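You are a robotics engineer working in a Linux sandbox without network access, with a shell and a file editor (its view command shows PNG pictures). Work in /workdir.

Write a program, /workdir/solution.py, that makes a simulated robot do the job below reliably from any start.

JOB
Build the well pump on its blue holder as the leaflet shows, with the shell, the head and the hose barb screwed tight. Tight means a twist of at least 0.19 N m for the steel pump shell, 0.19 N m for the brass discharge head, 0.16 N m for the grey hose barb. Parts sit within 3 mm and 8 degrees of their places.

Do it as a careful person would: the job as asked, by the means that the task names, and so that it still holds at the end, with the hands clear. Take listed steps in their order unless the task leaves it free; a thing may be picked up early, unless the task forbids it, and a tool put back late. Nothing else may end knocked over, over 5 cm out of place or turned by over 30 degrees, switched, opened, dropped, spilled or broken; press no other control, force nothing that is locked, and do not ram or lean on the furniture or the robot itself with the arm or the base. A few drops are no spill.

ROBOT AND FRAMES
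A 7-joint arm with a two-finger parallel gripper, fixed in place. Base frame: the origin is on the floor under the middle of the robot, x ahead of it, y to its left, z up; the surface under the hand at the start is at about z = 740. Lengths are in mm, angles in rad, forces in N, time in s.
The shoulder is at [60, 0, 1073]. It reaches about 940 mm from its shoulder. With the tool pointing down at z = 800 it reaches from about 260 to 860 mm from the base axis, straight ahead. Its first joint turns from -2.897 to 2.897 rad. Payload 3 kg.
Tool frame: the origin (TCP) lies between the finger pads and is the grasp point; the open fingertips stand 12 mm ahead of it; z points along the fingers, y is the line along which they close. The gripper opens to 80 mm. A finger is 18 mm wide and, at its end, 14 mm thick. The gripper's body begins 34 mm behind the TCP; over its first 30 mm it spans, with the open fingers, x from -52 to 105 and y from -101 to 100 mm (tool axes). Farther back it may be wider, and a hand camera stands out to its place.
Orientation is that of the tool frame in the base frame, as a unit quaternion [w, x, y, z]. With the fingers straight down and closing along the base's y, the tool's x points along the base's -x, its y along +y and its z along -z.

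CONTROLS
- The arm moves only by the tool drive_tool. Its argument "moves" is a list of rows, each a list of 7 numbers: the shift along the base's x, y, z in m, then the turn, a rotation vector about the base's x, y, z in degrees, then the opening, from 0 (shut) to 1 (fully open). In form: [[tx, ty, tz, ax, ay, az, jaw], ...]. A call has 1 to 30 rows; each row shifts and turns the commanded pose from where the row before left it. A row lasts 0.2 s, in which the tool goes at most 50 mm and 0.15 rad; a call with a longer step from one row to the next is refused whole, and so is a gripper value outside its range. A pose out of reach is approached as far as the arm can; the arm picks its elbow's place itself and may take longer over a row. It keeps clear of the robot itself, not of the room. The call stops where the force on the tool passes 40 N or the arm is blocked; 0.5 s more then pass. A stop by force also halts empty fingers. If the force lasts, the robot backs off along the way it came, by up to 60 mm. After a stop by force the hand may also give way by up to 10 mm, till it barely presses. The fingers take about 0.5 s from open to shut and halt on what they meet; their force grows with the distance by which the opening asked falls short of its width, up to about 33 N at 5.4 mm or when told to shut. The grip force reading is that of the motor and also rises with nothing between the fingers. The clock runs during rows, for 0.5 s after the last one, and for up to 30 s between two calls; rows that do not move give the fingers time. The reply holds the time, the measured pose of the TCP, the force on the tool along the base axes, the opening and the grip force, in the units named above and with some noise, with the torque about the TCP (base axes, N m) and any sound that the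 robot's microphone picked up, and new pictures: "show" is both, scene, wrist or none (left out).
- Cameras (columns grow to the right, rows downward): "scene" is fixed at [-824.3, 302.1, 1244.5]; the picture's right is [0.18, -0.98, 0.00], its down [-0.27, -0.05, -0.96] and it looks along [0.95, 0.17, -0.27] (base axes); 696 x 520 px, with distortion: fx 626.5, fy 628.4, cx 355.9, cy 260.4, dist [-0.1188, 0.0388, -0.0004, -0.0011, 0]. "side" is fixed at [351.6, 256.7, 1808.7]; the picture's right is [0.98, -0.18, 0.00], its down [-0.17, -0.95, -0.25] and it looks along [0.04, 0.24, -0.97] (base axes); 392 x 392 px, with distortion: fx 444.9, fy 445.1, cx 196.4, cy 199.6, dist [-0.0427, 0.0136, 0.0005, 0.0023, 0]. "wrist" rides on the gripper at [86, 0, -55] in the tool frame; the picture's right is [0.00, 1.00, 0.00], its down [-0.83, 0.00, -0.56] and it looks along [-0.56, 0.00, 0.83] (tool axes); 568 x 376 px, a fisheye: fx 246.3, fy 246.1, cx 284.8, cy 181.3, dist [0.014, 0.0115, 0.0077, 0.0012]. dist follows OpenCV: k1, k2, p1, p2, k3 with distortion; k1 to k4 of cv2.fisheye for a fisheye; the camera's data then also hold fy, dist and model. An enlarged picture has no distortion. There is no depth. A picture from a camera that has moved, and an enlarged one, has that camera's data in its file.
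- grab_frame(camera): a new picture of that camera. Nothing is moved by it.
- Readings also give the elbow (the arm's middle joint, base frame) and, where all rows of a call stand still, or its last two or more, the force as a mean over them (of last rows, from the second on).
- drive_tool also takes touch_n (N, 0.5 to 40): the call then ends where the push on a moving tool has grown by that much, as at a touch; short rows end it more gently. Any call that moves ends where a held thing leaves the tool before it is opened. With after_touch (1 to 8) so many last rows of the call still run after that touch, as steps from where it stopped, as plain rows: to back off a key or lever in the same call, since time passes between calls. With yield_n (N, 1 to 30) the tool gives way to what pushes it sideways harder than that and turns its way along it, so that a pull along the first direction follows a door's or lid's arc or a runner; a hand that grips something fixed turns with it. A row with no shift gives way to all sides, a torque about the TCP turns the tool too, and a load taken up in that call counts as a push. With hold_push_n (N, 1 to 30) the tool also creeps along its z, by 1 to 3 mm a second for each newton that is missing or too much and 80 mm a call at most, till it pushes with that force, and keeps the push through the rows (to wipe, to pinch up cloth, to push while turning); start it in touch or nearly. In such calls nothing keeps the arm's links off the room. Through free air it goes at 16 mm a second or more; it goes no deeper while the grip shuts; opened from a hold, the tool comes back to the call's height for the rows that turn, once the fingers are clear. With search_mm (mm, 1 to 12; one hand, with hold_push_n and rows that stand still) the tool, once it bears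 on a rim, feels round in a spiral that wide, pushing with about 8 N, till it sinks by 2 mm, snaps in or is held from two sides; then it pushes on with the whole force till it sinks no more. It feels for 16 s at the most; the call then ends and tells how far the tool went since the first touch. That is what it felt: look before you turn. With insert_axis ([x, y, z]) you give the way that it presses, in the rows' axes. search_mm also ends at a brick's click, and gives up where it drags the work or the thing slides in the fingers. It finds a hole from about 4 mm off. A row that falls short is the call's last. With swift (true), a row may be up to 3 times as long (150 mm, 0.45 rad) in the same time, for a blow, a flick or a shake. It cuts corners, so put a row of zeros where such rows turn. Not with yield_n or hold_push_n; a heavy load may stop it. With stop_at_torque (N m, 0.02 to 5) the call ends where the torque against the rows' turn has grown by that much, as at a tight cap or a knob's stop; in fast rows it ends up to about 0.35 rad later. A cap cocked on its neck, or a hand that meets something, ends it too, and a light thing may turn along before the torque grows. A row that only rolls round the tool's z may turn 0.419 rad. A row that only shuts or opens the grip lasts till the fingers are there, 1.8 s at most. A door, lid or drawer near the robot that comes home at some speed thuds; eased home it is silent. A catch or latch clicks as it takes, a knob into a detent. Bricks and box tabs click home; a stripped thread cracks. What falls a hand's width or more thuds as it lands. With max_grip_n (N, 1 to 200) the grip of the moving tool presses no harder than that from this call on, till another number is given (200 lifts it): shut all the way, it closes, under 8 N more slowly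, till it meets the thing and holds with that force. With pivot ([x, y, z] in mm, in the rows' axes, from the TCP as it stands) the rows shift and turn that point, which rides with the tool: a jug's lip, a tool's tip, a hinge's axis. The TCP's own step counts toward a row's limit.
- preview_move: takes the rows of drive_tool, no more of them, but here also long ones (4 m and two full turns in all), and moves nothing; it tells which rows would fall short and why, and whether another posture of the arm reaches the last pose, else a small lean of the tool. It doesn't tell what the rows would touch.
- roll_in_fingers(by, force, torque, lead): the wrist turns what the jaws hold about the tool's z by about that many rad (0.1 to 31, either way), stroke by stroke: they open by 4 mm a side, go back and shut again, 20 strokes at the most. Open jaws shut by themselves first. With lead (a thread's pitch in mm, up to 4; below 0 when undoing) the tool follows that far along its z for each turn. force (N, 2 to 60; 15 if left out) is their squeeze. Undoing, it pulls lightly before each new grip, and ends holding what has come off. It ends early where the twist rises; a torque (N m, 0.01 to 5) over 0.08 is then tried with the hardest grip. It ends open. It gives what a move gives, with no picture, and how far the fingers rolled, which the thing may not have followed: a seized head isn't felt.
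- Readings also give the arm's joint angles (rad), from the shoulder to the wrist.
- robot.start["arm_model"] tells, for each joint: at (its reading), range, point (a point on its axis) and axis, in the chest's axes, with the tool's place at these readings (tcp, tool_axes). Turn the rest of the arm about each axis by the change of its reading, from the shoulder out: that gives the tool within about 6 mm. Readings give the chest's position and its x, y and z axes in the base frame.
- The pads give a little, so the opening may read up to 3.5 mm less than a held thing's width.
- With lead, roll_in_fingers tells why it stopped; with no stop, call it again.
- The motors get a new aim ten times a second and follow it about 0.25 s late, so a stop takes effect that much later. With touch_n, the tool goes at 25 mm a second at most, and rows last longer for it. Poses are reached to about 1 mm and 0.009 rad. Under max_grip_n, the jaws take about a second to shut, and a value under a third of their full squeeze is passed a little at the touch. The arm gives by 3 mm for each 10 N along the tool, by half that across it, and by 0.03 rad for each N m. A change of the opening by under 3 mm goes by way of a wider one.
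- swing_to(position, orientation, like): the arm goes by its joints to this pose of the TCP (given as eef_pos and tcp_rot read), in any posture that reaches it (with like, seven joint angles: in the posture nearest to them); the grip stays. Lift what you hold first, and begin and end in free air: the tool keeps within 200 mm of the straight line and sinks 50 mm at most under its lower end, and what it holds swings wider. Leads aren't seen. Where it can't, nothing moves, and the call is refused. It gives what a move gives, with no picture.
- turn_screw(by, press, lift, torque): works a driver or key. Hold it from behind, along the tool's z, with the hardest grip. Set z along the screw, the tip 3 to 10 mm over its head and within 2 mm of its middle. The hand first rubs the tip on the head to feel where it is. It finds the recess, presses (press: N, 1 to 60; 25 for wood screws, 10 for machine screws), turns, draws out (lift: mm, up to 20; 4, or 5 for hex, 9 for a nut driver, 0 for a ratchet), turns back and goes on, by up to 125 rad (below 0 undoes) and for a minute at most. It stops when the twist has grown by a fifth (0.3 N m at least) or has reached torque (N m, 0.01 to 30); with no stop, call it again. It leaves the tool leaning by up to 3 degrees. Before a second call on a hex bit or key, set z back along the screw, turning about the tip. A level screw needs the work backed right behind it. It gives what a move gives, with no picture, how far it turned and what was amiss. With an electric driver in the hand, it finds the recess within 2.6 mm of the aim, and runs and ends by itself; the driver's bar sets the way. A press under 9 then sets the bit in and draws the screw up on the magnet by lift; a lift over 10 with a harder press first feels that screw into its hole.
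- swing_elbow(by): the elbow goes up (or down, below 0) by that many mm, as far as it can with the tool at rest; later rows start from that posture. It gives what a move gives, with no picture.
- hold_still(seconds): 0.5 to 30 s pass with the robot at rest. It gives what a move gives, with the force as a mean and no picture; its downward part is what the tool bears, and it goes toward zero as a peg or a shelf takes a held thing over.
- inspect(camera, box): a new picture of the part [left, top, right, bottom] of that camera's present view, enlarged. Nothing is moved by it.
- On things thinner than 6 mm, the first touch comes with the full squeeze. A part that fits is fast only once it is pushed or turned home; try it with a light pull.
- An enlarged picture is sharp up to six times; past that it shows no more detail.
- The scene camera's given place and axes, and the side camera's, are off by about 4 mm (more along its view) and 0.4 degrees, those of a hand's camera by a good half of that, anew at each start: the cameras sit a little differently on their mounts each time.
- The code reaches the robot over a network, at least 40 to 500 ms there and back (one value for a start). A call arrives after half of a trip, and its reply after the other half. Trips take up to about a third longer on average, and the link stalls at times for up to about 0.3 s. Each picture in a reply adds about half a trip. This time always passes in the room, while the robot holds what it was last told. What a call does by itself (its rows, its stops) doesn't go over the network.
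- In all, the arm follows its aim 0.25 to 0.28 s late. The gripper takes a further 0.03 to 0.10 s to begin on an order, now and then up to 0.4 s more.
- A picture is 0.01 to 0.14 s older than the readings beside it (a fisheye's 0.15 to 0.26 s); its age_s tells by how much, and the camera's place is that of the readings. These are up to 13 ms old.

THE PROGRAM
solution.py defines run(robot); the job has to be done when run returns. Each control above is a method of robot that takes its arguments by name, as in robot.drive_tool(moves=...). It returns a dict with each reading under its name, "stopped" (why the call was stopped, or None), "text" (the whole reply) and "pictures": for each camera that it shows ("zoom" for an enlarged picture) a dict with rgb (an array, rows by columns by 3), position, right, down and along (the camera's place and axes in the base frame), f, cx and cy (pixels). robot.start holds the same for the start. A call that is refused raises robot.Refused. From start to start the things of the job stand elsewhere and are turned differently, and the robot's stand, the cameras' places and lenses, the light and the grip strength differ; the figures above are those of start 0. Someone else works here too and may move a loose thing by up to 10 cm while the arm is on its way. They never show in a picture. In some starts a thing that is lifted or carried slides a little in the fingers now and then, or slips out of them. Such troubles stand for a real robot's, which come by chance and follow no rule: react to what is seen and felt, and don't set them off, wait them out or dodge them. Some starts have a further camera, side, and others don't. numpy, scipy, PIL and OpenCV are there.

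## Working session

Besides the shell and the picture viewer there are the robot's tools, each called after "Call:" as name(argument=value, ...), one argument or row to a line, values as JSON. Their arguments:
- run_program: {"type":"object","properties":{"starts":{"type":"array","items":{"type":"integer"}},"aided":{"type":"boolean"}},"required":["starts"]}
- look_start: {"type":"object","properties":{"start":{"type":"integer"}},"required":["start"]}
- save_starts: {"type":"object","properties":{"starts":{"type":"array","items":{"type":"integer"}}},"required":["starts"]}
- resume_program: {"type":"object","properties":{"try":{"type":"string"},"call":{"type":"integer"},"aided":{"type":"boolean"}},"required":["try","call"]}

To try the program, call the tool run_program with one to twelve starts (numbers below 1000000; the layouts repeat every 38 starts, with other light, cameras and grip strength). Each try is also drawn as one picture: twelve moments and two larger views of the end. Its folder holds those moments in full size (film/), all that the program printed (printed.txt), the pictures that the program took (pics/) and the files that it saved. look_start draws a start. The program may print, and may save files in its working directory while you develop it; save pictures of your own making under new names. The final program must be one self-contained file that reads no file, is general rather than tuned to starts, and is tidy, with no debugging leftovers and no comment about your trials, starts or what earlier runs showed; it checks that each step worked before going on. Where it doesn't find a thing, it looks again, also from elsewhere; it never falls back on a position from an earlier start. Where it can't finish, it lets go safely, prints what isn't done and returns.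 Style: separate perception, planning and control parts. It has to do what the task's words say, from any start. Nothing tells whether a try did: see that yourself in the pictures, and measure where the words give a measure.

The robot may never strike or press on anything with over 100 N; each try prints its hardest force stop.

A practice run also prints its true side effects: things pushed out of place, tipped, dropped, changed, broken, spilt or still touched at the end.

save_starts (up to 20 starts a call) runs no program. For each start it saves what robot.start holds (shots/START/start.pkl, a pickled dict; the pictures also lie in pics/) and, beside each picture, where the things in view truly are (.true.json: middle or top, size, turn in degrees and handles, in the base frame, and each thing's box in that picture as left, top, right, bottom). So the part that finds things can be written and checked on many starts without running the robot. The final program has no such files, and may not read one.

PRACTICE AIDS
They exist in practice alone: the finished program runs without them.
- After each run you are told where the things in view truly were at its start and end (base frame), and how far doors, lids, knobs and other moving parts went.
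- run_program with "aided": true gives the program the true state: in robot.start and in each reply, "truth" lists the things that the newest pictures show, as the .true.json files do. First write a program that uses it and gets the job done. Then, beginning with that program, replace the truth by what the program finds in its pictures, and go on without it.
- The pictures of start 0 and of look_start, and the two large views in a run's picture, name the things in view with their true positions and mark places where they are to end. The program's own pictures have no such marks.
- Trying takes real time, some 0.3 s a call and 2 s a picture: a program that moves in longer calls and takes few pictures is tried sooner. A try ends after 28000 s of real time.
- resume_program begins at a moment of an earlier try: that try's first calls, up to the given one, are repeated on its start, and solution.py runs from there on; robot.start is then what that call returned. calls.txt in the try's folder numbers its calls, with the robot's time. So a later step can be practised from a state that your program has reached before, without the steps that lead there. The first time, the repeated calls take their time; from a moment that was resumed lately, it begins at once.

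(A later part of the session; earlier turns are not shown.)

```bash
cd /workdir; cat src/f_reach.py src/g_plan.py
```

```text
# =============================================================================
# Planning: the arm's reach and the room it needs
# =============================================================================

def lattice(xs, ys, zs, radius):
    """Balls (x, y, z, radius) on a grid."""
    return np.array([[x, y, z, radius] for x in xs for y in ys for z in zs], float)


def string(a, b, count, radius):
    """Balls (x, y, z, radius) along a line."""
    return np.c_[np.linspace(a, b, count), np.full(count, float(radius))]


def swollen(balls, margin):
    return np.concatenate(balls) + [0, 0, 0, margin]


# The hand in the tool frame, and the links from the shoulder with all joints at zero.
PALM_ROW = np.linspace(-92, 92, 13)
HAND_BALLS = swollen([
    lattice((-9, 9), PALM_ROW, (-44.5,), 10), lattice((-12, 12), PALM_ROW, (-62,), 10),
    lattice((-16, 16), PALM_ROW, (-80, -92), 10), lattice((-34, -44), (-8, 8), (-54, -64, -74), 8),
    *(lattice((x,), (-6, 6), (z,), 7) for x, z in ((85, -65), (95, -58), (102, -68), (91, -75))),
    string((30, 0, -95), (82, 0, -73), 6, 7), string((0, 0, -138), (0, 0, -200), 3, 47),
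    lattice((-10, 10), (-50, -68), (-130,), 22), string((0, 50, -115), (0, 92, -115), 4, 13)], 5)
FINGER_BALLS = swollen([lattice((-6, 0, 6), (3, 11), (9, 2, -5), 3),
                        lattice((-5, 5), (13, 22), (-13, -21, -29), 5)], 1.5)
LINK_BALLS = {
    2: swollen([string((0, 0, 150), (0, 0, 256), 3, 62), lattice((82, 82), (-50, 0, 50), (316,), 58)], 12),
    3: swollen([string((60, 0, 340), (0, 0, 420), 3, 62)], 12),
    4: swollen([string((0, 0, 440), (0, 0, 490), 2, 60), string((0, 45, 520), (0, 50, 530), 2, 50),
                string((0, 80, 560), (0, 92, 650), 4, 34), lattice((0,), (45, 75), (700,), 53)], 12),
    5: swollen([lattice((0, -44), (0,), (700,), 53), lattice((-88,), (0,), (670, 715), 52)], 12),
}
ROBOT_POSTS = np.array([[-160.0, 175.0, 40.0, 2000.0]])     # the camera mast: x, y, radius, top
TRUNK_RADIUS, TRUNK_TOP = 115.0, 1200.0


def hand_balls(opening, held=None):
    """The hand as balls in the tool frame; held is a Part whose pose is in that frame."""
    fingers = FINGER_BALLS + [0, opening / 2, 0, 0]
    balls = [HAND_BALLS, fingers, fingers * [1, -1, 1, 1]]
    if held is not None:
        shape = SHAPES[held.kind]
        points = np.concatenate([ring(shape.radius - 5, z, 12)[0]
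                                 for z in np.linspace(5, shape.height - 5, int(shape.height / 15) + 2)])
        balls.append(np.c_[held.pose.to_world(points), np.full(len(points), 9.0)])
    return np.concatenate(balls)


class Obstacles:
    """The bench with upright posts (x, y, radius, top) and boxes (pose, half size) on it."""

    def __init__(self, posts, boxes):
        self.posts = np.concatenate([np.reshape(posts, (-1, 4)), ROBOT_POSTS])
        self.boxes = boxes

    def clearance(self, places, axes, balls):
        """For each placement of a body of balls, its least distance from the obstacles."""
        centres = places[:, None] + balls[:, :3] @ axes.transpose(0, 2, 1)
        points, radii = centres.reshape(-1, 3), np.tile(balls[:, 3], len(places))
        distance = points[:, 2] - BENCH_Z + np.where(radii < 12, 1.0, 0.0)
        outside = np.maximum(points[:, :2].min(axis=0) - self.posts[:, :2], self.posts[:, :2] - points[:, :2].max(axis=0))
        gaps = np.maximum(outside.max(axis=1) - self.posts[:, 2], points[:, 2].min() - self.posts[:, 3])
        for x, y, radius, top in self.posts[gaps < radii.max() + 40]:
            near = np.flatnonzero(points[:, 2] - radii < top + 40)
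            out = np.hypot(points[near, 0] - x, points[near, 1] - y) - radius
            over = points[near, 2] - top
            span = np.where((out > 0) & (over > 0), np.hypot(out, over), np.maximum(out, over))
            distance[near] = np.minimum(distance[near], span)
        for pose, half in self.boxes:
            out = np.abs(pose.to_local(points)) - half
            distance = np.minimum(distance, np.linalg.norm(out.clip(0), axis=1) + out.max(axis=1).clip(None, 0))
        return (distance - radii).reshape(len(places), -1).min(axis=1).clip(None, 40)


class Chain:
    """The arm's kinematics. Joint angles come in batches, one posture to a row."""

    def __init__(self, start):
        model = start["arm_model"]
        self.low, self.high = np.array(model["range"], float).T
        self.points = np.array(model["point"], float) + start["chest position"]
        self.axes = unit(np.array(model["axis"], float))
        self.tcp = Pose(np.array(model["tcp"], float) + start["chest position"],
                        Rotation.from_matrix(np.array(model["tool_axes"], float).T).as_matrix())
        straight = -np.array([model["at"]], float)
        places, axes = self.links(straight)
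        self.tcp = self.tool_pose(straight[0])
        self.points = places[0] + np.einsum("jab,jb->ja", axes[0], self.points)
        self.axes = np.einsum("jab,jb->ja", axes[0], self.axes)
        self.shoulder = self.points[0]

    def links(self, q):
        """How each link is shifted and turned from where it is with all joints at zero."""
        turns = Rotation.from_rotvec((q[..., None] * self.axes).reshape(-1, 3)).as_matrix().reshape(-1, 7, 3, 3)
        places, axes = [np.zeros((len(q), 3))], [np.eye(3)]
        for joint, point in enumerate(self.points):
            places.append(places[-1] + (axes[-1] @ (point - turns[:, joint] @ point)[..., None])[..., 0])
            axes.append(axes[-1] @ turns[:, joint])
        return np.stack(places[1:], axis=1), np.stack(axes[1:], axis=1)

    def tool(self, q, links=None):
        places, axes = links or self.links(q)
        return places[:, 6] + axes[:, 6] @ self.tcp.p, axes[:, 6] @ self.tcp.R

    def tool_pose(self, q):
        place, axes = self.tool(q[None])
        return Pose(place[0], axes[0])

    def follow(self, q, goal_places, goal_axes, rounds=4, liked=None):
        """Postures that reach the goals from q by the least joint motion, and which of them do."""
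        for count in range(rounds + 1):
            places, axes = links = self.links(q)
            place, turned = self.tool(q, links)
            error = np.c_[(goal_places - place) / 400, turn_vector(goal_axes @ turned.transpose(0, 2, 1))]
            if count == rounds:
                return q, np.linalg.norm(error, axis=1) < 0.003
            spins = np.einsum("njab,jb->nja", axes, self.axes)
            levers = place[:, None] - places - np.einsum("njab,jb->nja", axes, self.points)
            rates = np.concatenate([np.cross(spins, levers) / 400, spins], axis=2)
            drift = 0 * q if liked is None or count > rounds - 5 else 0.15 * (liked - q) * [0, 0, 1, 0, 0.2, 0, 0]
            wanted = error - np.einsum("njk,nj->nk", rates, drift)
            gram = rates.transpose(0, 2, 1) @ rates + 2e-4 * np.eye(6)
            step = drift + (rates @ np.linalg.solve(gram, wanted[..., None]))[..., 0]
            step /= np.maximum(1, np.abs(step).max(axis=1, keepdims=True) / 0.5)
            q = (q + step).clip(self.low, self.high)

    def postures(self, goals):
        """A spread of postures that reach the goals, with the index of each one's goal."""
        seeds, index = [], []
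        for number, goal in enumerate(goals):
            out = bearing_of(goal.p - self.shoulder)
            for swing, twist in ((0, 0), (0.9, -0.7), (-0.9, 0.7), (0, 1.5), (0, -1.5), (0, 2.7), (0, -2.7)):
                seeds.append([out - 0.6 * swing, 0.7, swing, 1.6, twist, 0.8, 0])
                index.append(number)
        q, index = np.array(seeds), np.array(index)
        places, axes = (v[index] for v in stacked(goals))
        left = self.tool(q)[1].transpose(0, 2, 1) @ axes
        roll = np.arctan2(left[:, 1, 0] - left[:, 0, 1], left[:, 0, 0] + left[:, 1, 1])
        middle = (self.low[6] + self.high[6]) / 2
        q[:, 6] = middle + wrap(roll - middle)
        q, reached = self.follow(q, places, axes, 22, liked=q)
        return q[reached], index[reached]

    def slack(self, q):
        """How far each posture is from a joint's limit or a stretched elbow."""
        return np.minimum(np.minimum(q - self.low, self.high - q).min(axis=1), q[:, 3] - 0.5)

    def clearance(self, q, obstacles, balls=None):
        """The least distance from the obstacles of the links, and of the hand if its balls are given."""
        places, axes = links = self.links(q)
        least = np.min([obstacles.clearance(places[:, link], axes[:, link], own + [*self.shoulder, 0])
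                        for link, own in LINK_BALLS.items()], axis=0)
        if balls is not None:
            trunk = Obstacles([*obstacles.posts, [*self.shoulder[:2], TRUNK_RADIUS, TRUNK_TOP]], obstacles.boxes)
            least = np.minimum(least, trunk.clearance(*self.tool(q, links), balls))
        return least


@dataclass
class Visit:
    """A way to bring the tool straight down to a pose: its postures there and above it."""
    choice: int
    pose: Pose
    above: Pose
    posture: np.ndarray
    posture_above: np.ndarray
    cost: float


def plan_visit(chain, obstacles, goals, costs, balls, rise, now, hand_obstacles=None):
    """The best of the goals to come down to from `rise` above it, or None if there is no room."""
    heights = np.linspace(0, rise, int(np.ceil(rise / 15)) + 1)
    places, axes = stacked(goals)
    room = np.full(len(goals), 40.0)
    for height in heights:
        left = np.flatnonzero(room > 0)
        if not len(left):
            return None
        room[left] = np.minimum(room[left], (hand_obstacles or obstacles).clearance(
            places[left] + height * UP, axes[left], balls))
    left = np.flatnonzero(room > 0)
    if not len(left):
        return None
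    low, index = chain.postures([goals[number] for number in left])
    if not len(low):
        return None
    index = left[index]
    q, slack, arm_room = low, np.full(len(low), 0.5), np.full(len(low), 40.0)
    for height in np.linspace(0, rise, int(np.ceil(rise / 30)) + 1):
        q, reached = chain.follow(q, places[index] + height * UP, axes[index])
        slack = np.minimum(slack, np.where(reached, chain.slack(q), -1))
        arm_room = np.minimum(arm_room, chain.clearance(q, obstacles))
    cost = (np.asarray(costs, float)[index] + 0.25 * np.linalg.norm(q - now, axis=1) + 0.5 * np.abs(low[:, 2])
            + 3 * np.exp(-slack.clip(0) / 0.15) + 2 * np.exp(-room[index] / 4) + 2 * np.exp(-arm_room.clip(0) / 12))
    cost[(slack < 0.05) | (arm_room < 0)] = np.inf
    best = cost.argmin()
    if np.isinf(cost[best]):
        return None
    goal = goals[index[best]]
    return Visit(int(index[best]), goal, goal.shifted(rise * UP), low[best], q[best], float(cost[best]))


def raised_postures(chain, q, obstacles, balls):
    """The postures, by height, through which the tool can rise straight up from q."""
    start = chain.tool_pose(q)
    least = min(0.0, chain.clearance(q[None], obstacles, balls)[0]) - 1
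    found, q = {0: q}, q[None]
    for height in range(30, 331, 30):
        q, reached = chain.follow(q, start.p[None] + height * UP, start.R[None])
        if not reached[0] or chain.slack(q)[0] < 0.02 or chain.clearance(q, obstacles, balls)[0] < least:
            break
        found[height] = q[0]
    return found


def swing_stops(chain, obstacles, balls, corners):
    """The postures at which to break a swing through the corner postures; None if it lacks room."""
    stops = []
    for a, b in zip(corners, corners[1:]):
        path, share = np.linspace(a, b, 25), np.linspace(0, 1, 25)
        room = chain.clearance(path, obstacles, balls)
        margin = 10 * np.sin(np.pi * share) * min(1, np.abs(b - a).max() / 0.4) + min(room[0], 0) * (1 - share ** 2)
        if (room < margin - 1).any():
            return None
        places = chain.tool(path)[0]
        bow = np.linalg.norm(places - np.linspace(places[0], places[-1], 25), axis=1).max()
        sag = min(places[0, 2], places[-1, 2]) - places[:, 2].min()
        stops += list(np.linspace(a, b, 2 + int(np.sqrt(max(bow / 130, sag / 30))))[1:])
    return stops


def plan_route(chain, obstacles, balls, now, goal):
    """How far to rise first, and the postures to swing through to end at or above the goal."""
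    starts, ends = (raised_postures(chain, q, obstacles, balls) for q in (now, goal))
    pairs = sorted(((a, b) for a in starts for b in ends if a % 60 == b % 60 == 0), key=sum)
    for a, b in pairs + [(max(starts), max(ends))]:
        stops = swing_stops(chain, obstacles, balls, [starts[a], ends[b]])
        if stops is not None:
            return a, stops
    a, b = starts[max(starts)], ends[max(ends)]
    for draw_back in (0.3, 0.6, 0.9):
        stops = swing_stops(chain, obstacles, balls, [a, (a + b) / 2 - [0, draw_back, 0, 0, 0, 0, 0], b])
        if stops is not None:
            return max(starts), stops
    return None


# =============================================================================
# Planning: the bench as it is known, and what to do on it
# =============================================================================

HEADINGS = rad(np.arange(0, 360, 15))
LEANS = rad([0, 15, 30, 43])
LOOK_RISE = 130.0           # how far over its grasp the hand stops to look at a part
JAW_PLAY = 14.0             # how much wider than a part the fingers come down
UNKNOWN_TOP = 275.0         # how high anything may stand on a bench that isn't surveyed yet
LOOSE_TOP = 112.0           # how high a loose part may stand wherever someone has put it


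def slab(height):
    return standing((0, 0)), np.array([2000.0, 2000.0, height])


class World:
    """What is known of the bench."""

    def __init__(self):
        self.holder = None
        self.leaflet = None
        self.clutter = np.zeros((0, 4))
        self.kit_area = None        # the outline of the places where the kit's parts stood
        self.parts = []
        self.built = []

    def wanted(self):
        """How many parts of each kind are not on the pump yet."""
        return Counter(step.kind for step in STEPS if step not in self.built)

    def pump_posts(self, built, slim=0.0):
        rings = [(50 - slim, 31), (27 - slim, 75), (SHAFT_RADIUS + 0.2, SHAFT_TOP)]
        rings += [(SHAPES[step.kind].radius - slim, step.seat + SHAPES[step.kind].height) for step in built]
        return [[*self.holder.p[:2], radius, self.holder.p[2] + top] for radius, top in rings]

    def fixed_boxes(self):
        """The holder's plate, the leaflet, and whatever may stand behind the kit and beside the leaflet."""
        foot, top = LEAFLET_CORNERS[1:3] * [0, 1, 1]
        board = Pose((foot + top) / 2, turn([np.arctan2(*(top - foot)[:0:-1]), 0, 0]))
        half = np.array([LEAFLET_CORNERS[1, 0] + 6, np.linalg.norm(top - foot) / 2 + 6, 6])
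        boxes = [(self.holder, np.r_[PLATE_HALF, 12]), (self.leaflet @ board, half)]
        if self.kit_area is not None:
            low, high = (edge(self.holder.to_local(self.kit_area), axis=0) for edge in (np.min, np.max))
            back = self.holder.to_local(self.leaflet.p)[1] - 15
            for x, y in ((low[0] - 555, back), (high[0] + 555, back), (0, max(back, high[1]) + 70)):
                boxes.append((self.holder @ standing((x, y), 0) @ board, np.r_[500, half[1:]]))
        return boxes

    def obstacles(self, without=(), built=None, slim=0.0, floor=0.0):
        """What the arm has to keep off; `built` stands in for the steps done so far."""
        if self.leaflet is None:
            return Obstacles([], [slab(UNKNOWN_TOP)])
        posts = self.pump_posts(self.built if built is None else built, slim) + self.clutter.tolist()
        for part in self.parts:
            if part not in without:
                hull = part.hull()
                middle = part.pose.to_world(SHAPES[part.kind].height / 2 * UP)
                posts.append([*middle[:2], max(gap(point, middle) for point in hull) + 1.5, hull[:, 2].max()])
        return Obstacles(posts, self.fixed_boxes() + [slab(floor)] * (floor > 0))

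    def hide_fixed(self, picture):
        """Marks the leaflet and the pump as hidden in a picture."""
        picture.hide(self.leaflet.to_world(LEAFLET_CORNERS))
        picture.hide(self.holder.to_world(np.r_[rectangle(PLATE_HALF, 0), rectangle(PLATE_HALF, PLATE_TOP)]))
        for _, _, radius, top in self.pump_posts(self.built)[1:]:
            picture.hide(self.holder.to_world(np.r_[ring(radius, 0, 16)[0], ring(radius, top - self.holder.p[2], 16)[0]]))


def view_pose(point, heading, lean, distance, off_axis):
    """The tool pose from which the camera sees the point, off_axis toward its picture's top."""
    camera = Pose(np.zeros(3), hand_axes(heading, lean)) @ CAMERA_IN_TOOL
    ray = camera.R @ [0, -np.sin(off_axis), np.cos(off_axis)]
    return Pose(point - distance * ray - camera.p, hand_axes(heading, lean))


def grasp_pose(part, heading, lean):
    return Pose(part.pose.to_world(GRIPS[part.kind].height_at(lean) * UP), hand_axes(heading, lean))


class Planner:
    """Chooses grasps, places and postures. `now` is the arm's present posture."""

    def __init__(self, chain, world):
        self.chain, self.world = chain, world

    def view(self, point, heading, leans, distance, off_axis, opening, now):
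        options = [(side, lean) for side in rad([0, -15, 15, -30, 30, -50, 50]) for lean in rad(leans)]
        return plan_visit(self.chain, self.world.obstacles(floor=LOOSE_TOP),
                          [view_pose(point, heading + side, lean, distance, off_axis) for side, lean in options],
                          [2.5 * abs(side) + 3 * abs(lean - rad(leans[0])) for side, lean in options],
                          hand_balls(opening), 0, now)

    def grasp(self, part, leans, now, without=(), built=None):
        """The best visit to take a part with one of the leans, or None."""
        options = [(heading, lean) for lean in leans for heading in HEADINGS]
        if not options:
            return None
        return plan_visit(self.chain, self.world.obstacles(without, built),
                          [grasp_pose(part, *option) for option in options], [2.0 * lean for _, lean in options],
                          hand_balls(GRIPS[part.kind].width + JAW_PLAY), LOOK_RISE, now,
                          self.world.obstacles([part, *without], built, slim=4.0 * self.on_pump(part)))

    def on_pump(self, part):
        return gap(part.pose.p, self.world.holder.p) < 20

    def pump_goal(self, held, height, yaw):
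        """The tool pose that has the held part on the pump's axis."""
        return self.world.holder @ standing((0, 0), height, yaw) @ held.pose.inverse()

    def lowest_reach(self, step, held):
        """How low the hand can bring the held part on the pump; None if that isn't low enough."""
        heights = np.arange(step.hover, step.rest - 0.1, -0.5)
        pump = Obstacles(self.world.pump_posts(STEPS[:STEPS.index(step)], slim=4.0), [])
        room = pump.clearance(*stacked([self.pump_goal(held, height, 0) for height in heights]),
                              hand_balls(GRIPS[step.kind].width + 4))
        lowest = max(heights[room < 0], default=step.rest - 0.5) + 0.5
        return lowest if lowest <= step.rest + step.glide else None

    def fitting_leans(self, step):
        """The leans of those grasps with which the step's part can be put on."""
        part = Part(step.kind, standing((0, 0)))
        leans = LEANS[:2] if step.kind == "impeller" else LEANS
        return [lean for lean in leans if self.lowest_reach(
            step, Part(step.kind, grasp_pose(part, 0, lean).inverse() @ part.pose)) is not None]

    def placing(self, step, held, now):
        """The visit that puts the held part on, the part's yaw and the lowest height; or None."""
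        lowest = self.lowest_reach(step, held)
        if lowest is None:
            return None
        yaws = HEADINGS[::4] if step.kind == "impeller" else HEADINGS
        visit = plan_visit(self.chain, self.world.obstacles(), [self.pump_goal(held, lowest, yaw) for yaw in yaws],
                           np.zeros(len(yaws)), hand_balls(GRIPS[step.kind].width + 8), step.hover - lowest, now,
                           self.world.obstacles(slim=4.0))
        return visit and (visit, yaws[visit.choice], lowest)

    def wrench(self, step, now):
        """The visit to take a part that rests on its thread from straight above."""
        grip = WRENCH_GRIPS[step.kind]
        place = self.world.holder.p + (step.rest + grip.height) * UP
        return plan_visit(self.chain, self.world.obstacles(), [Pose(place, hand_axes(h)) for h in HEADINGS],
                          np.zeros(len(HEADINGS)), hand_balls(grip.width + JAW_PLAY),
                          SHAPES[step.kind].height - grip.height + 30, now, self.world.obstacles(slim=4.0))

    def spare_places(self, kind):
        """Open places within the kit's area, the roomiest and handiest first."""
        holder, posts = self.world.holder, self.world.obstacles().posts
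        spots = holder.to_world(grid_shifts(400, 20))
        outline = cv2.convexHull(self.world.kit_area[:, :2].astype(np.float32))
        spots = spots[[cv2.pointPolygonTest(outline, (x, y), False) > 0 for x, y, _ in spots.tolist()]]
        room = (np.linalg.norm(spots[:, None, :2] - posts[:, :2], axis=2) - posts[:, 2]).min(axis=1) - SHAPES[kind].radius
        apart = np.linalg.norm(spots - holder.p, axis=1)
        reach = np.linalg.norm((spots - self.chain.shoulder)[:, :2], axis=1)
        merit = room.clip(None, 70) + 0.3 * apart.clip(None, 220) - 0.2 * (np.abs(reach - 520) - 120).clip(0)
        order = [index for index in np.argsort(-merit) if room[index] > 18 and apart[index] > 115]
        return thinned(spots[order], 45)

    def parking(self, held, now, keep_free=None):
        """A visit that stands the held part where it is easy to take again, and its pose there."""
        step = next(step for step in STEPS if step.kind == held.kind and step not in self.world.built)
        leans, built = self.fitting_leans(step), STEPS[:STEPS.index(step)]
        fallback = None
        for spot in self.spare_places(held.kind)[:14]:
            poses = [Pose(spot, turn(yaw * UP)) for yaw in HEADINGS]
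            visit = plan_visit(self.chain, self.world.obstacles(), [pose @ held.pose.inverse() for pose in poses],
                               np.zeros(len(poses)), hand_balls(GRIPS[held.kind].width + JAW_PLAY), LOOK_RISE, now)
            if visit is not None:
                plan = visit, poses[visit.choice]
                fallback = fallback or plan
                if ((keep_free is None or gap(spot, keep_free.pose.p) > 170)
                        and self.grasp(Part(held.kind, plan[1]), leans, now, built=built)):
                    return plan
        return fallback

    def best_grasp(self, parts, leans, now):
        """The part that is easiest to take and the visit for it, or None."""
        plans = [(part, self.grasp(part, leans, now)) for part in parts]
        return min((plan for plan in plans if plan[1]), key=lambda plan: plan[1].cost, default=None)

    def blocker(self, part, now):
        """A neighbour that keeps the hand from the part and the visit to take it away, or None."""
        near = sorted((other for other in self.world.parts if other is not part and gap(other.pose.p, part.pose.p) < 200),
                      key=lambda other: gap(other.pose.p, part.pose.p))
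        for group in [[other] for other in near] + [near[:count] for count in range(2, len(near) + 1)]:
            if self.grasp(part, LEANS, now, without=group):
                plan = self.best_grasp(group, LEANS, now)
                if plan:
                    return plan
        return None

    def soon_out_of_reach(self, now):
        """The parts that the growing pump would keep the hand from when their turn comes."""
        parts = []
        for index, step in enumerate(STEPS):
            if step not in self.world.built and step.number > 12:
                gone = [part for part in self.world.parts if part.kind in {done.kind for done in STEPS[:index]}]
                parts += [part for part in self.world.parts if part.kind == step.kind
                          and not self.grasp(part, LEANS, now, without=gone, built=STEPS[:index])]
        return parts
```

```bash
cd /workdir; cat src/h_arm.py exp/run3.py; cat /tmp/plan.py
```

```text
# =============================================================================
# Control
# =============================================================================

FULL_OPENING = 80.0


class Setback(Exception):
    """A step did not work this time."""


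def pose_of(reading):
    w, x, y, z = reading["tcp_rot"]
    return Pose(np.array(reading["eef_pos"], float), Rotation.from_quat([x, y, z, w]).as_matrix())


class Arm:
    """Moves the tool. `aim` is the pose from which the next rows count."""

    def __init__(self, robot):
        self.robot = robot
        self.reading = robot.start
        self.aim = self.pose
        self.jaw = min(self.opening, FULL_OPENING)

    @property
    def pose(self):
        return pose_of(self.reading)

    @property
    def opening(self):
        return self.reading["opening"]

    @property
    def joints(self):
        return np.array(self.reading["joint angles"], float)

    def call(self, control, **arguments):
        """Runs one of the robot's controls and counts on from where the tool then is."""
        try:
            self.reading = getattr(self.robot, control)(**arguments)
        except self.robot.Refused as refusal:
            raise Setback(f"the robot refused {control}: {refusal}") from refusal
        self.aim = self.pose
        return self.reading

    def drive(self, goal, step=45.0, pause=0, **options):
        """Goes straight to the goal and tells whether it got there."""
        shift, swing = goal.p - self.aim.p, turn_vector(goal.R @ self.aim.R.T)
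        count = int(np.ceil(max(np.linalg.norm(shift) / step, np.linalg.norm(swing) / 0.12, 1)))
        jaw = min(self.jaw / FULL_OPENING, 1.0)
        rows = [[*(shift / count / 1000).tolist(), *np.degrees(swing / count).tolist(), jaw]] * count
        rows += [[0.0] * 6 + [jaw]] * pause
        for first in range(0, len(rows), 30):
            if self.call("drive_tool", moves=rows[first:first + 30], show="none", **options)["stopped"]:
                return False
        if np.linalg.norm(self.pose.p - goal.p) > 8 or np.linalg.norm(turn_vector(self.pose.R @ goal.R.T)) > 0.05:
            return False
        if not {"hold_push_n", "yield_n"} & set(options):
            self.aim = goal
        return True

    def move(self, goal, **options):
        if not self.drive(goal, **options):
            raise Setback("the hand was stopped on its way")

    def rise(self, height, **options):
        self.move(self.aim.shifted(height * UP), **options)

    def swing(self, goal, posture):
        x, y, z, w = Rotation.from_matrix(goal.R).as_quat().tolist()
        reply = self.call("swing_to", position=goal.p.tolist(), orientation=[w, x, y, z], like=posture.tolist())
        if reply["stopped"] or np.linalg.norm(self.pose.p - goal.p) > 10:
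            raise Setback("the arm was stopped in a swing")
        self.aim = goal

    def settle(self, goal, tip=np.zeros(3), within=0.35, tries=6):
        """Corrects the aim until the tool, and most exactly its point `tip`, reads as at the goal."""
        self.move(goal)
        for _ in range(tries):
            off, twist = goal.to_world(tip) - self.pose.to_world(tip), turn_vector(goal.R @ self.pose.R.T)
            askew = np.linalg.norm(twist) > 0.008
            if np.hypot(*off[:2]) < within and abs(off[2]) < 0.8 and not askew:
                break
            axes = turn(0.6 * askew * twist) @ self.aim.R
            self.move(Pose(self.aim.to_world(tip) + 0.65 * off - axes @ tip, axes))
        self.aim = goal

    def set_jaws(self, opening, **options):
        self.jaw = min(opening, FULL_OPENING)
        self.drive(self.aim, pause=1, **options)


class Eye:
    """The hand camera, with the error of its mount once that is measured."""

    def __init__(self, arm):
        self.arm = arm
        self.lens = Camera(arm.robot.start["pictures"].get("wrist")
                           or arm.robot.grab_frame(camera="wrist")["pictures"]["wrist"])
        self.mount = np.zeros(6)

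    def picture(self, data, mask_hand=True):
        picture = Picture(data, self.arm.pose @ CAMERA_IN_TOOL)
        picture.pose = picture.given.nudged(self.mount)
        for corners in hand_blocks(self.arm.opening) if mask_hand else ():
            picture.hide(self.arm.pose.to_world(corners))
        return picture

    def frame(self):
        """A picture of the camera's whole view."""
        return self.picture(self.arm.robot.grab_frame(camera="wrist")["pictures"]["wrist"])

    def look(self, point, radius, mask_hand=True):
        """An enlarged picture of the ball round a point."""
        view = self.arm.pose @ CAMERA_IN_TOOL
        half = max(20.0, 1.1 * self.lens.focal[0] * np.arctan2(radius, np.linalg.norm(point - view.p)))
        middle = self.lens.project(point, view).clip(20, self.lens.size - 20)
        box = np.r_[(middle - half).clip(0), np.minimum(middle + half, self.lens.size)].astype(int)
        return self.picture(self.arm.robot.inspect(camera="wrist", box=box.tolist())["pictures"]["zoom"], mask_hand)


def hand_blocks(opening):
    """The corners of the blocks that cover the hand as its camera sees it, in the tool frame."""
    w = opening / 2
    blocks = [((-9.5, 9.5), (w - 0.3, w + 15), (-8, 12.5)), ((-11, 11), (w + 5, w + 28), (-36, -6)),
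              ((-22, 22), (0, 104), (-60, -33))]
    return [lattice(xs, side * np.array(ys), zs, 0)[:, :3] for xs, ys, zs in blocks for side in (-1, 1)]

import pickle
np.set_printoptions(precision=2, suppress=True, linewidth=200)
def view_pose(point, heading, lean, distance, off=0.0):
    R = hand_axes(heading, lean); c = Pose(np.zeros(3), R) @ CAMERA_IN_TOOL
    return Pose(np.array(point, float) - (c.R @ [0, np.sin(off), np.cos(off)]) * distance - c.p, R)
def travel(a,c,O,balls,v):
    r=plan_route(c,O,balls,a.joints,v.posture_above)
    if r is None: raise Setback('no route')
    if r[0]: a.rise(r[0])
    for q in r[1]: a.swing(c.tool_pose(q),q)
    if np.linalg.norm(a.aim.p-v.above.p)>3: a.move(v.above)
def run(robot):
    a=Arm(robot); e=Eye(a); c=Chain(robot.start); LOG={}
    def keep(name,p): LOG[name]=dict(rgb=p.rgb,focal=p.focal,centre=p.centre,model=p.model,dist=p.dist,p=p.given.p,R=p.given.R,tool=(a.pose.p,a.pose.R),opening=a.opening); return p
    gs=sorted(holder_guesses(Picture(robot.start['pictures']['scene']))+holder_guesses(Picture(robot.start['pictures']['wrist'])),key=lambda g:-g[0])
    O=Obstacles([],[(standing((0,0)),np.array([1500,1500,275.]))]); B=hand_balls(80)
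    def go(p,hd,leans,D,O,B,off=0):
        opts=[(dh,l) for dh in (0,-15,15,-30,30,-50,50) for l in leans]
        goals=[view_pose(p,hd+rad(dh),rad(l),D,off) for dh,l in opts]
        v=plan_visit(c,O,goals,[abs(dh)/50+abs(l-leans[0])/20 for dh,l in opts],B,0,a.joints)
        if v is None: print('no view',p); return False
        travel(a,c,O,B,v); a.drive(a.aim); return True
    g=gs[0][1]; go(g,bearing_of(g-c.shoulder),(20,30,40),430,O,B,rad(-14))
    f=fit_holder(keep('holder',e.look(g+50*UP,150)),g); H=f.pose; m0=f.match; H0=H.p
    H=H.at_height(740)
    for k,(x,y) in enumerate(((40,-50),(-180,0),(240,0))):
        if not go(H.to_world([x,y,0]),H.yaw+np.pi/2,(20,30,40),430,O,B,rad(-14)): continue
        fr=keep(f'frame{k}',e.frame())
        for i,px in enumerate((-220,40,300)):
            for j,py in enumerate((-130,130)):
                if abs(px-x)<300: keep(f'tile{k}{i}{j}',e.look(H.to_world([px,py,0]),165))
    O=Obstacles([],[(standing((0,0)),np.array([1500,1500,170.])),(H@Pose(np.array([0,160+75,130.]),turn([rad(60),0,0])),np.array([900,152,6.]))])
    p=H.p+70*UP; out=H.yaw+np.pi/2; pics=[]; B=hand_balls(50); a.set_jaws(50)
    for hd,lean in [(250,0),(300,30),(60,30),(110,0)]:
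        if go(p,out+rad(hd),(lean,),300,O,B,rad(-5)): pics.append(keep(f'cal{hd}',e.look(p,105)))
    tip=keep('tip',e.look(a.pose.p,45,False)); m,q=fingertip_mount(tip,a.pose,a.opening); marks=[(tip,fingertip_outline(a.opening),a.pose)]
    f=fit_pose(pics,holder_outline,H,(8,8,3,0,0,.05),reach=8,mount=m,marks=marks)
    f=fit_pose(pics,holder_outline,f.pose,(3,3,2,0,0,.05),reach=3,mount=f.mount,marks=marks)
    f=fit_pose(pics,holder_outline,f.pose,(3,3,2,0,0,.05),reach=1,mount=f.mount,marks=marks)
    print(round(m0,2),H0,round(q,2),f.pose.p,round(f.pose.yaw,3),round(f.match,2),f.mount*[1,1,1,1e3,1e3,1e3])
    LOG['H']=(f.pose.p,f.pose.R); LOG['mount']=f.mount; LOG['start']={k:v for k,v in robot.start.items() if k!='pictures'}; LOG['scene']=robot.start['pictures']['scene']
    pickle.dump(LOG,open('survey.pkl','wb'))
exec(open('/workdir/tools/dev.py').read())
sys.path.insert(0,'/workdir/tools'); import truth
HS=pickle.load(open('/workdir/tools/holders.pkl','rb'))
def world(s):
    st,T=truth.load(s); w=World(); xy,yaw=HS[s]; yaw=round(yaw/(np.pi/4))*np.pi/4 if s!=5 else -np.pi/4
    w.holder=standing(xy,740,yaw)
    w.parts=[Part(truth.kind(x['name']),standing(x['centre'])) for x in T if truth.kind(x['name'])]
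    lf=[x for x in T if x['name']=='well pump leaflet']
    if lf: w.leaflet=standing(lf[0]['centre'],740,rad(lf[0]['yaw']))@standing((0,-97),0)
    else: w.leaflet=Pose(*pickle.load(open('/tmp/leaf.pkl','rb'))[s])
    w.kit_area=np.array([p.pose.p for p in w.parts])
    w.clutter=np.array([[*w.holder.to_world([x,y,0])[:2],12,835] for x in range(380,480,20) for y in range(-100,81,20)]+[[*w.holder.to_world([x,y,0])[:2],12,800] for x in (-440,-420,-400,-380) for y in range(-160,81,20)])
    return st,w
if __name__=='__main__':
  for s in map(int,sys.argv[1:]):
    t=time.time(); st,w=world(s); c=Chain(st); P=Planner(c,w); q=np.array(st['joint angles']); log=[]
    def take(part,v):
        global q
        r=plan_route(c,w.obstacles(floor=LOOSE_TOP),hand_balls(GRIPS[part.kind].width+14),q,v.posture_above)
        if r is None: log.append('NOROUTE')
        q=v.posture_above; w.parts.remove(part); return Part(part.kind,v.pose.inverse()@part.pose)
    def park(part,v,keep=None):
        global q
        h=take(part,v); r=P.parking(h,q,keep)
        if r is None: log.append('NOPARK'); w.parts.append(part); return
        if plan_route(c,w.obstacles(floor=LOOSE_TOP),hand_balls(GRIPS[part.kind].width,h),q,r[0].posture_above) is None: log.append('NOROUTE')
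        w.parts.append(Part(h.kind,r[1])); q=r[0].posture_above
    for step in STEPS:
        if step.number in (2,12):
            for p in P.soon_out_of_reach(q):
                r=P.best_grasp([p],LEANS,q); log.append('early-'+p.kind+('' if r else '?'))
                if r: park(*r)
        leans=P.fitting_leans(step)
        if s==0: print(step,np.degrees(leans))
        for k in range(5):
            mine=[p for p in w.parts if p.kind==step.kind]; r=P.best_grasp(mine,leans,q)
            if r: break
            r2=P.best_grasp(mine,LEANS,q)
            if r2: log.append(f'fetch{step.number}'); park(*r2); continue
            b=next(filter(None,(P.blocker(p,q) for p in mine)),None)
            if b: log.append(f'block{step.number}-{b[0].kind}'); park(*b,mine[0]); continue
            break
        if not r: log.append(f'FAIL{step.number} {w.holder.to_local(mine[0].pose.p).round()} r{gap(mine[0].pose.p,c.shoulder):.0f}'); w.parts.remove(mine[0]); w.built.append(step); continue
        h=take(*r); pl=P.placing(step,h,q); lean=round(np.degrees(np.arccos(-r[1].pose.R[2,2])))
        if pl is None: log.append(f'NOPLACE{step.number}')
        else:
            if plan_route(c,w.obstacles(floor=LOOSE_TOP),hand_balls(GRIPS[h.kind].width,h),q,pl[0].posture_above) is None: log.append('NOROUTE')
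            q=pl[0].posture_above; log.append(str(lean))
        w.built.append(step)
        if step.twist:
            v=P.wrench(step,q)
            if v is None: log.append('NOWRENCH')
            else: q=v.posture_above
    print(s,round(time.time()-t),' '.join(log),flush=True)
```

```bash
cd /workdir; cat exp/lib2.py exp/lib3.py exp/run1.py exp/run2.py; cat tools/dev.py tools/truth.py tools/mont.py; ls /tmp/*.pkl runs
```

```text
# ---------------- experiment helpers ----------------
np.set_printoptions(precision=2, suppress=True, linewidth=200)
def say(a, goal=None, tag=''):
    l = a.reading
    e = '' if goal is None else f"err{np.round(a.pose.p-goal.p,1)}{np.round(np.degrees(turn_vector(a.pose.R@goal.R.T)),1)}"
    print(f"{tag} t{l['t']} p{l['eef_pos']} {e} F{l['ft_force']} T{l['torque']} op{l['opening']} ff{l['finger_force']} q{np.round(l['joint angles'],2).tolist()} {(l['stopped'] or '')[:70]}")
def txt(a): print('   |', ' | '.join(l for l in a.reading['text'].split('\n') if not l.startswith(('chest', 'joint', 'elbow', 't:', 'eef', 'tcp_rot', 'ft_force', 'torque:', 'opening', 'finger_force'))))
def sz(a, P, half=35):
    if not hasattr(a,'scene'): a.scene=Camera(a.robot.start.get('pictures',{}).get('scene') or a.robot.grab_frame(camera='scene')['pictures']['scene'])
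    uv = a.scene.project(np.array(P, float)); a.robot.inspect(camera='scene', box=[int(x) for x in np.r_[uv - half, uv + half]])
def view_pose(point, heading, lean, distance, off=0.0):
    R = hand_axes(heading, lean); c = Pose(np.zeros(3), R) @ CAMERA_IN_TOOL
    return Pose(np.array(point, float) - (c.R @ [0, np.sin(off), np.cos(off)]) * distance - c.p, R)
START10 = dict(screen=[(564, 541)], impeller=[(475, 516), (142, 591), (72, 427), (203, 561)], diffuser=[(217, 442), (134, 318), (62, 346), (75, 527)],
               bearing=[(434, 443)], poppet=[(411, 627)], shell=[(595, 672)], head=[(347, 356)], barb=[(323, 652)])
H10=standing((315.56, 539.42))
def obs10(skip=None, top=908, r=6):
    posts=[[*xy,SHAPES[k].radius,740+SHAPES[k].height] for k,v in START10.items() for xy in v if skip is None or gap(xy,skip)>10]
    posts+=[[*H10.p[:2],33,778],[*H10.p[:2],27,815],[*H10.p[:2],r,top]]
    boxes=[(H10,np.array([60,48,12.])),(H10.shifted([425,-12,0]),np.array([55,90,90.])),(Pose(np.array([296,792,876.]),turn(rad(6)*UP)@turn([rad(60),0,0])),np.array([215,152,6.]))]
    return Obstacles(posts,boxes)
def travel(a,c,O,balls,v):
    r=plan_route(c,O,balls,a.joints,v.posture_above)
    if r is None: raise Setback('no route')
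    if r[0]: a.rise(r[0])
    for q in r[1]:
        t=a.reading['t']; d=np.abs(q-a.joints).max(); g=c.tool_pose(q); a.swing(g,q); print('   swing',round(d,2),'dt',round(a.reading['t']-t,1),'dq',np.abs(a.joints-q).max().round(2),np.round(a.pose.p-g.p,1),end=';')
    a.move(v.above)

M10=np.array([-0.11,2.9,2.95,6.19e-3,2.9e-3,-.39e-3]); H10=standing((315.1,538.1),740.85)
def OUT(k): return impeller_outline if k=='impeller' else outline_of(k)
def travel(a,c,O,balls,v):
    r=plan_route(c,O,balls,a.joints,v.posture_above)
    if r is None: raise Setback('no route')
    if r[0]: a.rise(r[0])
    for q in r[1]: a.swing(c.tool_pose(q),q)
    if np.linalg.norm(a.aim.p-v.above.p)>3: a.move(v.above)
class Hd:
    def __init__(s,kind,pose): s.kind=kind; s.pose=pose
class X:
    def __init__(s,robot):
        s.a=Arm(robot); 
        if 'arm_model' not in robot.start: robot.start.update({k:v for k,v in pickle.load(open('/workdir/shots/10/start.pkl','rb')).items() if k in('arm_model','pictures')})
        s.e=Eye(s.a); s.e.mount=M10; s.c=Chain(robot.start); s.r=5; s.top=907
    def calibrate(s):
        global H10
        a=s.a; e=s.e; e.mount=np.zeros(6); p=H10.p+70*UP; out=bearing_of(p-[60,0,0]); pics=[]; B=hand_balls(50); a.set_jaws(50)
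        for hd,lean in [(110,0),(60,30),(300,30),(250,0)]:
            goals=[view_pose(p,out+rad(hd+dh),rad(lean),300,rad(-5)) for dh in (0,-15,15,-30,30)]
            v=plan_visit(s.c,s.O(),goals,np.arange(5)*.3,B,0,a.joints); travel(a,s.c,s.O(),B,v); a.drive(a.aim)
            pics.append(e.look(p,105)); print(a.reading['tcp_rot'])
        tip=e.look(a.pose.p,45,False); m,q=fingertip_mount(tip,a.pose,a.opening); print('tips',m,q)
        f=fit_pose(pics,holder_outline,H10,(3,3,2,0,0,.05),reach=4,mount=m,marks=[(tip,fingertip_outline(a.opening),a.pose)])
        f=fit_pose(pics,holder_outline,f.pose,(3,3,2,0,0,.05),reach=1,mount=f.mount,marks=[(tip,fingertip_outline(a.opening),a.pose)])
        print('holder',f.pose.p,f.pose.yaw,f.match,f.mount*[1,1,1,1e3,1e3,1e3],[(fit_pose([p],holder_outline,f.pose,(2,2,0,0,0,0)).pose.p-f.pose.p)[:2] for p in pics]); H10=f.pose; e.mount=f.mount; s.top=H10.p[2]+166
    def O(s,skip=None): return obs10(skip,s.top,s.r)
    def pick(s,kind,xy,lean,zg,w,force=200):
        a=s.a; sh=SHAPES[kind]; B=hand_balls(w+14); hs=np.arange(24)*np.pi/12
        goals=[Pose(np.array([*xy,H10.p[2]+zg]),hand_axes(h,rad(lean))) for h in hs]
        v=plan_visit(s.c,s.O(),goals,np.zeros(24),B,45,a.joints,s.O(xy))
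        a.set_jaws(w+14); travel(a,s.c,s.O(),B,v); a.drive(a.aim)
        p=s.e.look(np.array([*xy,740+sh.height/2]),np.hypot(sh.radius,sh.height/2)+6)
        f=fit_standing(p,outline_of(kind),standing(xy,H10.p[2],hs[v.choice]),5)
        if kind=='impeller':
            f=max((fit_pose([p],impeller_outline,f.pose.nudged([0,0,0,0,0,y]),(2,2,0,0,0,.3)) for y in rad([-20,0,20])),key=lambda f:f.match)
        print(kind,'seen',f.pose.p,round(np.degrees(f.pose.yaw)),round(f.match,2),'heading',round(np.degrees(hs[v.choice])))
        if f.match<.3: raise Setback('not there')
        g=Pose(f.pose.p+zg*UP,v.pose.R); a.settle(g,tries=3); a.set_jaws(0,max_grip_n=force); say(a,g,'gripped')
        held=a.pose.inverse()@f.pose; held=held.shifted([0,-held.to_world(zg*UP)[1],0]); s.held=Hd(kind,held); s.w=a.opening
        START10[kind].remove(xy); a.rise(45)
    def inhand(s):
        a=s.a; k=s.held.kind; sh=SHAPES[k]; P=a.pose@s.held.pose; a.drive(a.aim)
        p=s.e.look(P.to_world(sh.height/2*UP),np.hypot(sh.radius,sh.height/2)+6); P=a.pose@s.held.pose
        f=fit_pose([p],OUT(k),P,(2,2,2,.03,.03,.1*(k=='impeller')),reach=2); d=P.inverse()@f.pose
        print('inhand',round(f.match,2),'shift(tool)',a.pose.R.T@(f.pose.p-P.p),'turn',np.degrees(a.pose.R.T@P.R@turn_vector(d.R)),'held',(a.pose.inverse()@f.pose).p)
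        return a.pose.inverse()@f.pose
    def over(s,zlow,zhigh):
        a=s.a; k=s.held.kind; yaws=np.arange(6)*np.pi/3 if k=='impeller' else np.arange(24)*np.pi/12
        goals=[(H10@standing((0,0),zlow,y))@s.held.pose.inverse() for y in yaws]
        O=s.O(); O.posts=np.array([p for p in O.posts if gap(p,H10.p)>10 or p[2]<8]); v=plan_visit(s.c,s.O(),goals,np.zeros(len(goals)),hand_balls(s.w+8),zhigh-zlow,a.joints,O)
        travel(a,s.c,s.O(),hand_balls(s.w,s.held),v); s.yaw=yaws[v.choice]
    def at(s,z): return (H10@standing((0,0),z,s.yaw))@s.held.pose.inverse()
    def z(s): return (s.a.pose@s.held.pose).p-H10.p
    def check(s,kind,z):
        a=s.a; sh=SHAPES[kind]; P=H10.shifted(z*UP); a.drive(a.aim); p=s.e.look(P.p+sh.height/2*UP,42)
        f=fit_pose([p],outline_of(kind),P,(.5,.5,5,.05,.05,0),reach=3); print('check',kind,f.pose.p-P.p,round(np.degrees(f.pose.tilt),1),round(f.match,2)); sz(a,P.p+10*UP,30)
import pickle

_look=Eye.look; LOG=[]
def look(self,point,radius,mask_hand=True):
    p=_look(self,point,radius,mask_hand); LOG.append({k:v for k,v in self.arm.reading.items() if k!='pictures'}); pickle.dump(LOG,open('looks.pkl','wb')); return p
Eye.look=look
def run(robot):
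    x=X(robot); a=x.a; x.calibrate()
    def put(kind,gate,low,seat,use=True):
        x.over(low,174); h=x.inhand()
        if use: x.held.pose=h
        if gate<160: a.move(x.at(gate+3))
        a.settle(x.at(gate),tip=x.held.pose.p); x.e.look((a.pose@x.held.pose).p,40)
        a.drive(x.at(low),step=3,touch_n=10); say(a,None,'down'); print('z',x.z())
        a.set_jaws(x.w+8); a.rise(174-low); x.check(kind,seat)
    x.pick('screen',START10['screen'][0],43,18,52,20); put('screen',73,61,38)
    for n in range(4):
        x.pick('impeller',START10['impeller'][0],0,21,15,20); put('impeller',168,max(118,75+20*n),75+20*n)
        xy=START10['diffuser'][0]
        x.pick('diffuser',xy,43 if n<2 else 0,17.5 if n<2 else 24,47,20); put('diffuser',79+20*n,69+20*n+(6 if n==2 else 0),70+20*n)
    x.pick('bearing',START10['bearing'][0],0,24,18,20); put('bearing',168,149,150)
def resume(robot, placed):
    global H10
    x=X(robot); a=x.a
    H10=standing((314.98,537.94),740.11,-0.004); x.e.mount=np.array([0.2,3.02,3.12,6.73e-3,1.81e-3,2.71e-3])
    for k in placed: START10[k]=[]
    x.r=26; x.top=915
    return x,a
def vertical(x,zg,w,rise=40):
    a=x.a; B=hand_balls(w+14); hs=np.arange(24)*np.pi/12
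    goals=[Pose(H10.p+zg*UP,hand_axes(h)) for h in hs]
    O=x.O(); O.posts=np.array([p for p in O.posts if gap(p,H10.p)>10])
    v=plan_visit(x.c,x.O(),goals,np.zeros(24),B,rise,a.joints,O)
    a.set_jaws(w+14); travel(a,x.c,x.O(),B,v); return v

def twist(x,zg,w,t=0.25):
    a=x.a; v=vertical(x,zg,w); a.settle(v.pose); a.set_jaws(0,max_grip_n=200); a.drive(a.aim,pause=2); say(a,v.pose,'grip')
    for k in range(8):
        g=Pose(a.aim.p,turn(-0.03*UP)@a.aim.R); ok=a.drive(g,pause=2); print('  turn',round((k+1)*.03,2),a.reading['torque'],np.round(np.degrees(turn_vector(a.pose.R@v.pose.R.T)),1),a.reading['stopped'])
        if abs(a.reading['torque'][2])>t: break
    a.set_jaws(w+14); a.rise(40)

def run(robot):
    x,a=resume(robot,['screen','impeller','diffuser','bearing','shell','head','poppet']); x.top=960
    x.pick('barb',START10['barb'][0],15,33,21,30)
    x.over(194,226); h=x.inhand(); x.held.pose=h
    a.settle(x.at(222),tip=x.held.pose.p); a.move(x.at(210),step=3,touch_n=6); a.settle(x.at(208),tip=x.held.pose.p); sz(a,H10.p+205*UP,30); x.e.look((a.pose@x.held.pose).p,40)
    ok=a.drive(x.at(192),step=2,touch_n=6); say(a,None,'down'); print('z',x.z()); sz(a,H10.p+205*UP,30)
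    z=x.z()[2]; a.set_jaws(36); a.rise(40); x.check('barb',z); x.top=990
    v=vertical(x,z+16,40,50); a.settle(v.pose)
    for k in range(3):
        a.call('roll_in_fingers',by=31,force=20,torque=0.26,lead=1.5); say(a,v.pose,'roll'); txt(a); sz(a,H10.p+205*UP,40)
        if a.reading['stopped']: break
    a.jaw=60; a.rise(60); x.check('barb',194); twist(x,211,40,0.2)
import sys,glob,json,pickle,os,time
from PIL import Image
exec('\n'.join(open(f).read() for f in sorted(glob.glob('/workdir/src/*.py'))))
def loaddata(f):
    f=f.rsplit('.',1)[0]; p=json.load(open(f+'.json')); p['rgb']=np.array(Image.open(f+'.png').convert('RGB')); return p
def loadpic(f,mount=None):
    p=Picture(loaddata(f))
    if mount is not None: p.pose=p.given.nudged(mount)
    return p
def draw(pic,outline,pose,im=None,col=(255,0,0),gamma=.7):
    if im is None: im=(255*(pic.rgb/255)**gamma).astype(np.uint8)
    _,px,_=placed_edges(pic,outline,pose)
    for u,v in px: cv2.circle(im,(int(u*16),int(v*16)),14,col,-1,cv2.LINE_AA,4)
    return im
def tile(ims,n,out='/tmp/a.png',scale=1):
    ims=[cv2.resize(i,None,fx=scale,fy=scale,interpolation=cv2.INTER_AREA) for i in ims]
    h=max(i.shape[0] for i in ims); w=max(i.shape[1] for i in ims); M=np.zeros((h*(-(-len(ims)//n)),w*n,3),np.uint8)
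    for k,i in enumerate(ims): M[k//n*h:k//n*h+i.shape[0],k%n*w:k%n*w+i.shape[1]]=i
    Image.fromarray(M).save(out)
def text(im,s,y=16,col=(255,255,0),sc=.55): cv2.putText(im,s,(3,y),0,sc,col,1,cv2.LINE_AA); return im
M10=np.array([-0.2271,2.3164,2.7921,.0043,.0033,.0003])
def loadsurvey(d):
    L=pickle.load(open(f'{d}/survey.pkl','rb')); out={}
    for k,v in L.items():
        if isinstance(v,dict) and 'focal' in v:
            p=Picture(dict(rgb=v['rgb'],f=v['focal'][0],fy=v['focal'][1],cx=v['centre'][0],cy=v['centre'][1],model=v['model'],dist=v['dist'],right=[1,0,0],down=[0,1,0],along=[0,0,1]),Pose(v['p'],v['R']))
            p.pose=p.given.nudged(L['mount'])
            if k!='tip':
                for c in hand_blocks(v['opening']): p.hide(Pose(*v['tool']).to_world(c))
            out[k]=p
    return Pose(*L['H']),out,L
import json,pickle,numpy as np
KINDS=['screen','impeller','diffuser','bearing','poppet','shell','head','barb']
def kind(name):
    for k in KINDS:
        if name.endswith(k): return k
def load(s):
    d=pickle.load(open(f'/workdir/shots/{s}/start.pkl','rb'))
    T={}
    for cam in d['pictures']:
        for x in json.load(open(f'/workdir/shots/{s}/pics/000_{cam}.true.json'))['things']:
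            T[(x['name'],tuple(x['centre']))]=x
    return d,list(T.values())
import sys
from PIL import Image, ImageDraw
def mont(files,out,n,scale=1.0,label=True):
    ims=[Image.open(f).convert('RGB') for f in files]
    w=int(max(i.size[0] for i in ims)*scale);h=int(max(i.size[1] for i in ims)*scale)
    M=Image.new('RGB',(w*n,h*((len(ims)+n-1)//n)))
    for i,im in enumerate(ims):
        im=im.resize((int(im.size[0]*scale),int(im.size[1]*scale)),Image.LANCZOS)
        if label: ImageDraw.Draw(im).text((3,3),'/'.join(files[i].split('/')[-3:]),fill=(255,255,0))
        M.paste(im,((i%n)*w,(i//n)*h))
    M.save(out)
if __name__=='__main__':
    mont(sys.argv[4:],sys.argv[1],int(sys.argv[2]),float(sys.argv[3]))
/tmp/R.pkl
/tmp/leaf.pkl

runs:
002_start10
004_start10
005_start10
006_start10
007_start10
008_start10
009_start10
010_start10
011_start10
012_start10
013_start10
014_start10
015_start10
016_start10
017_start10
018_start10
019_start0
019_start1
019_start5
020_start11
020_start12
020_start13
020_start2
020_start3
020_start4
020_start6
020_start7
020_start8
020_start9
```

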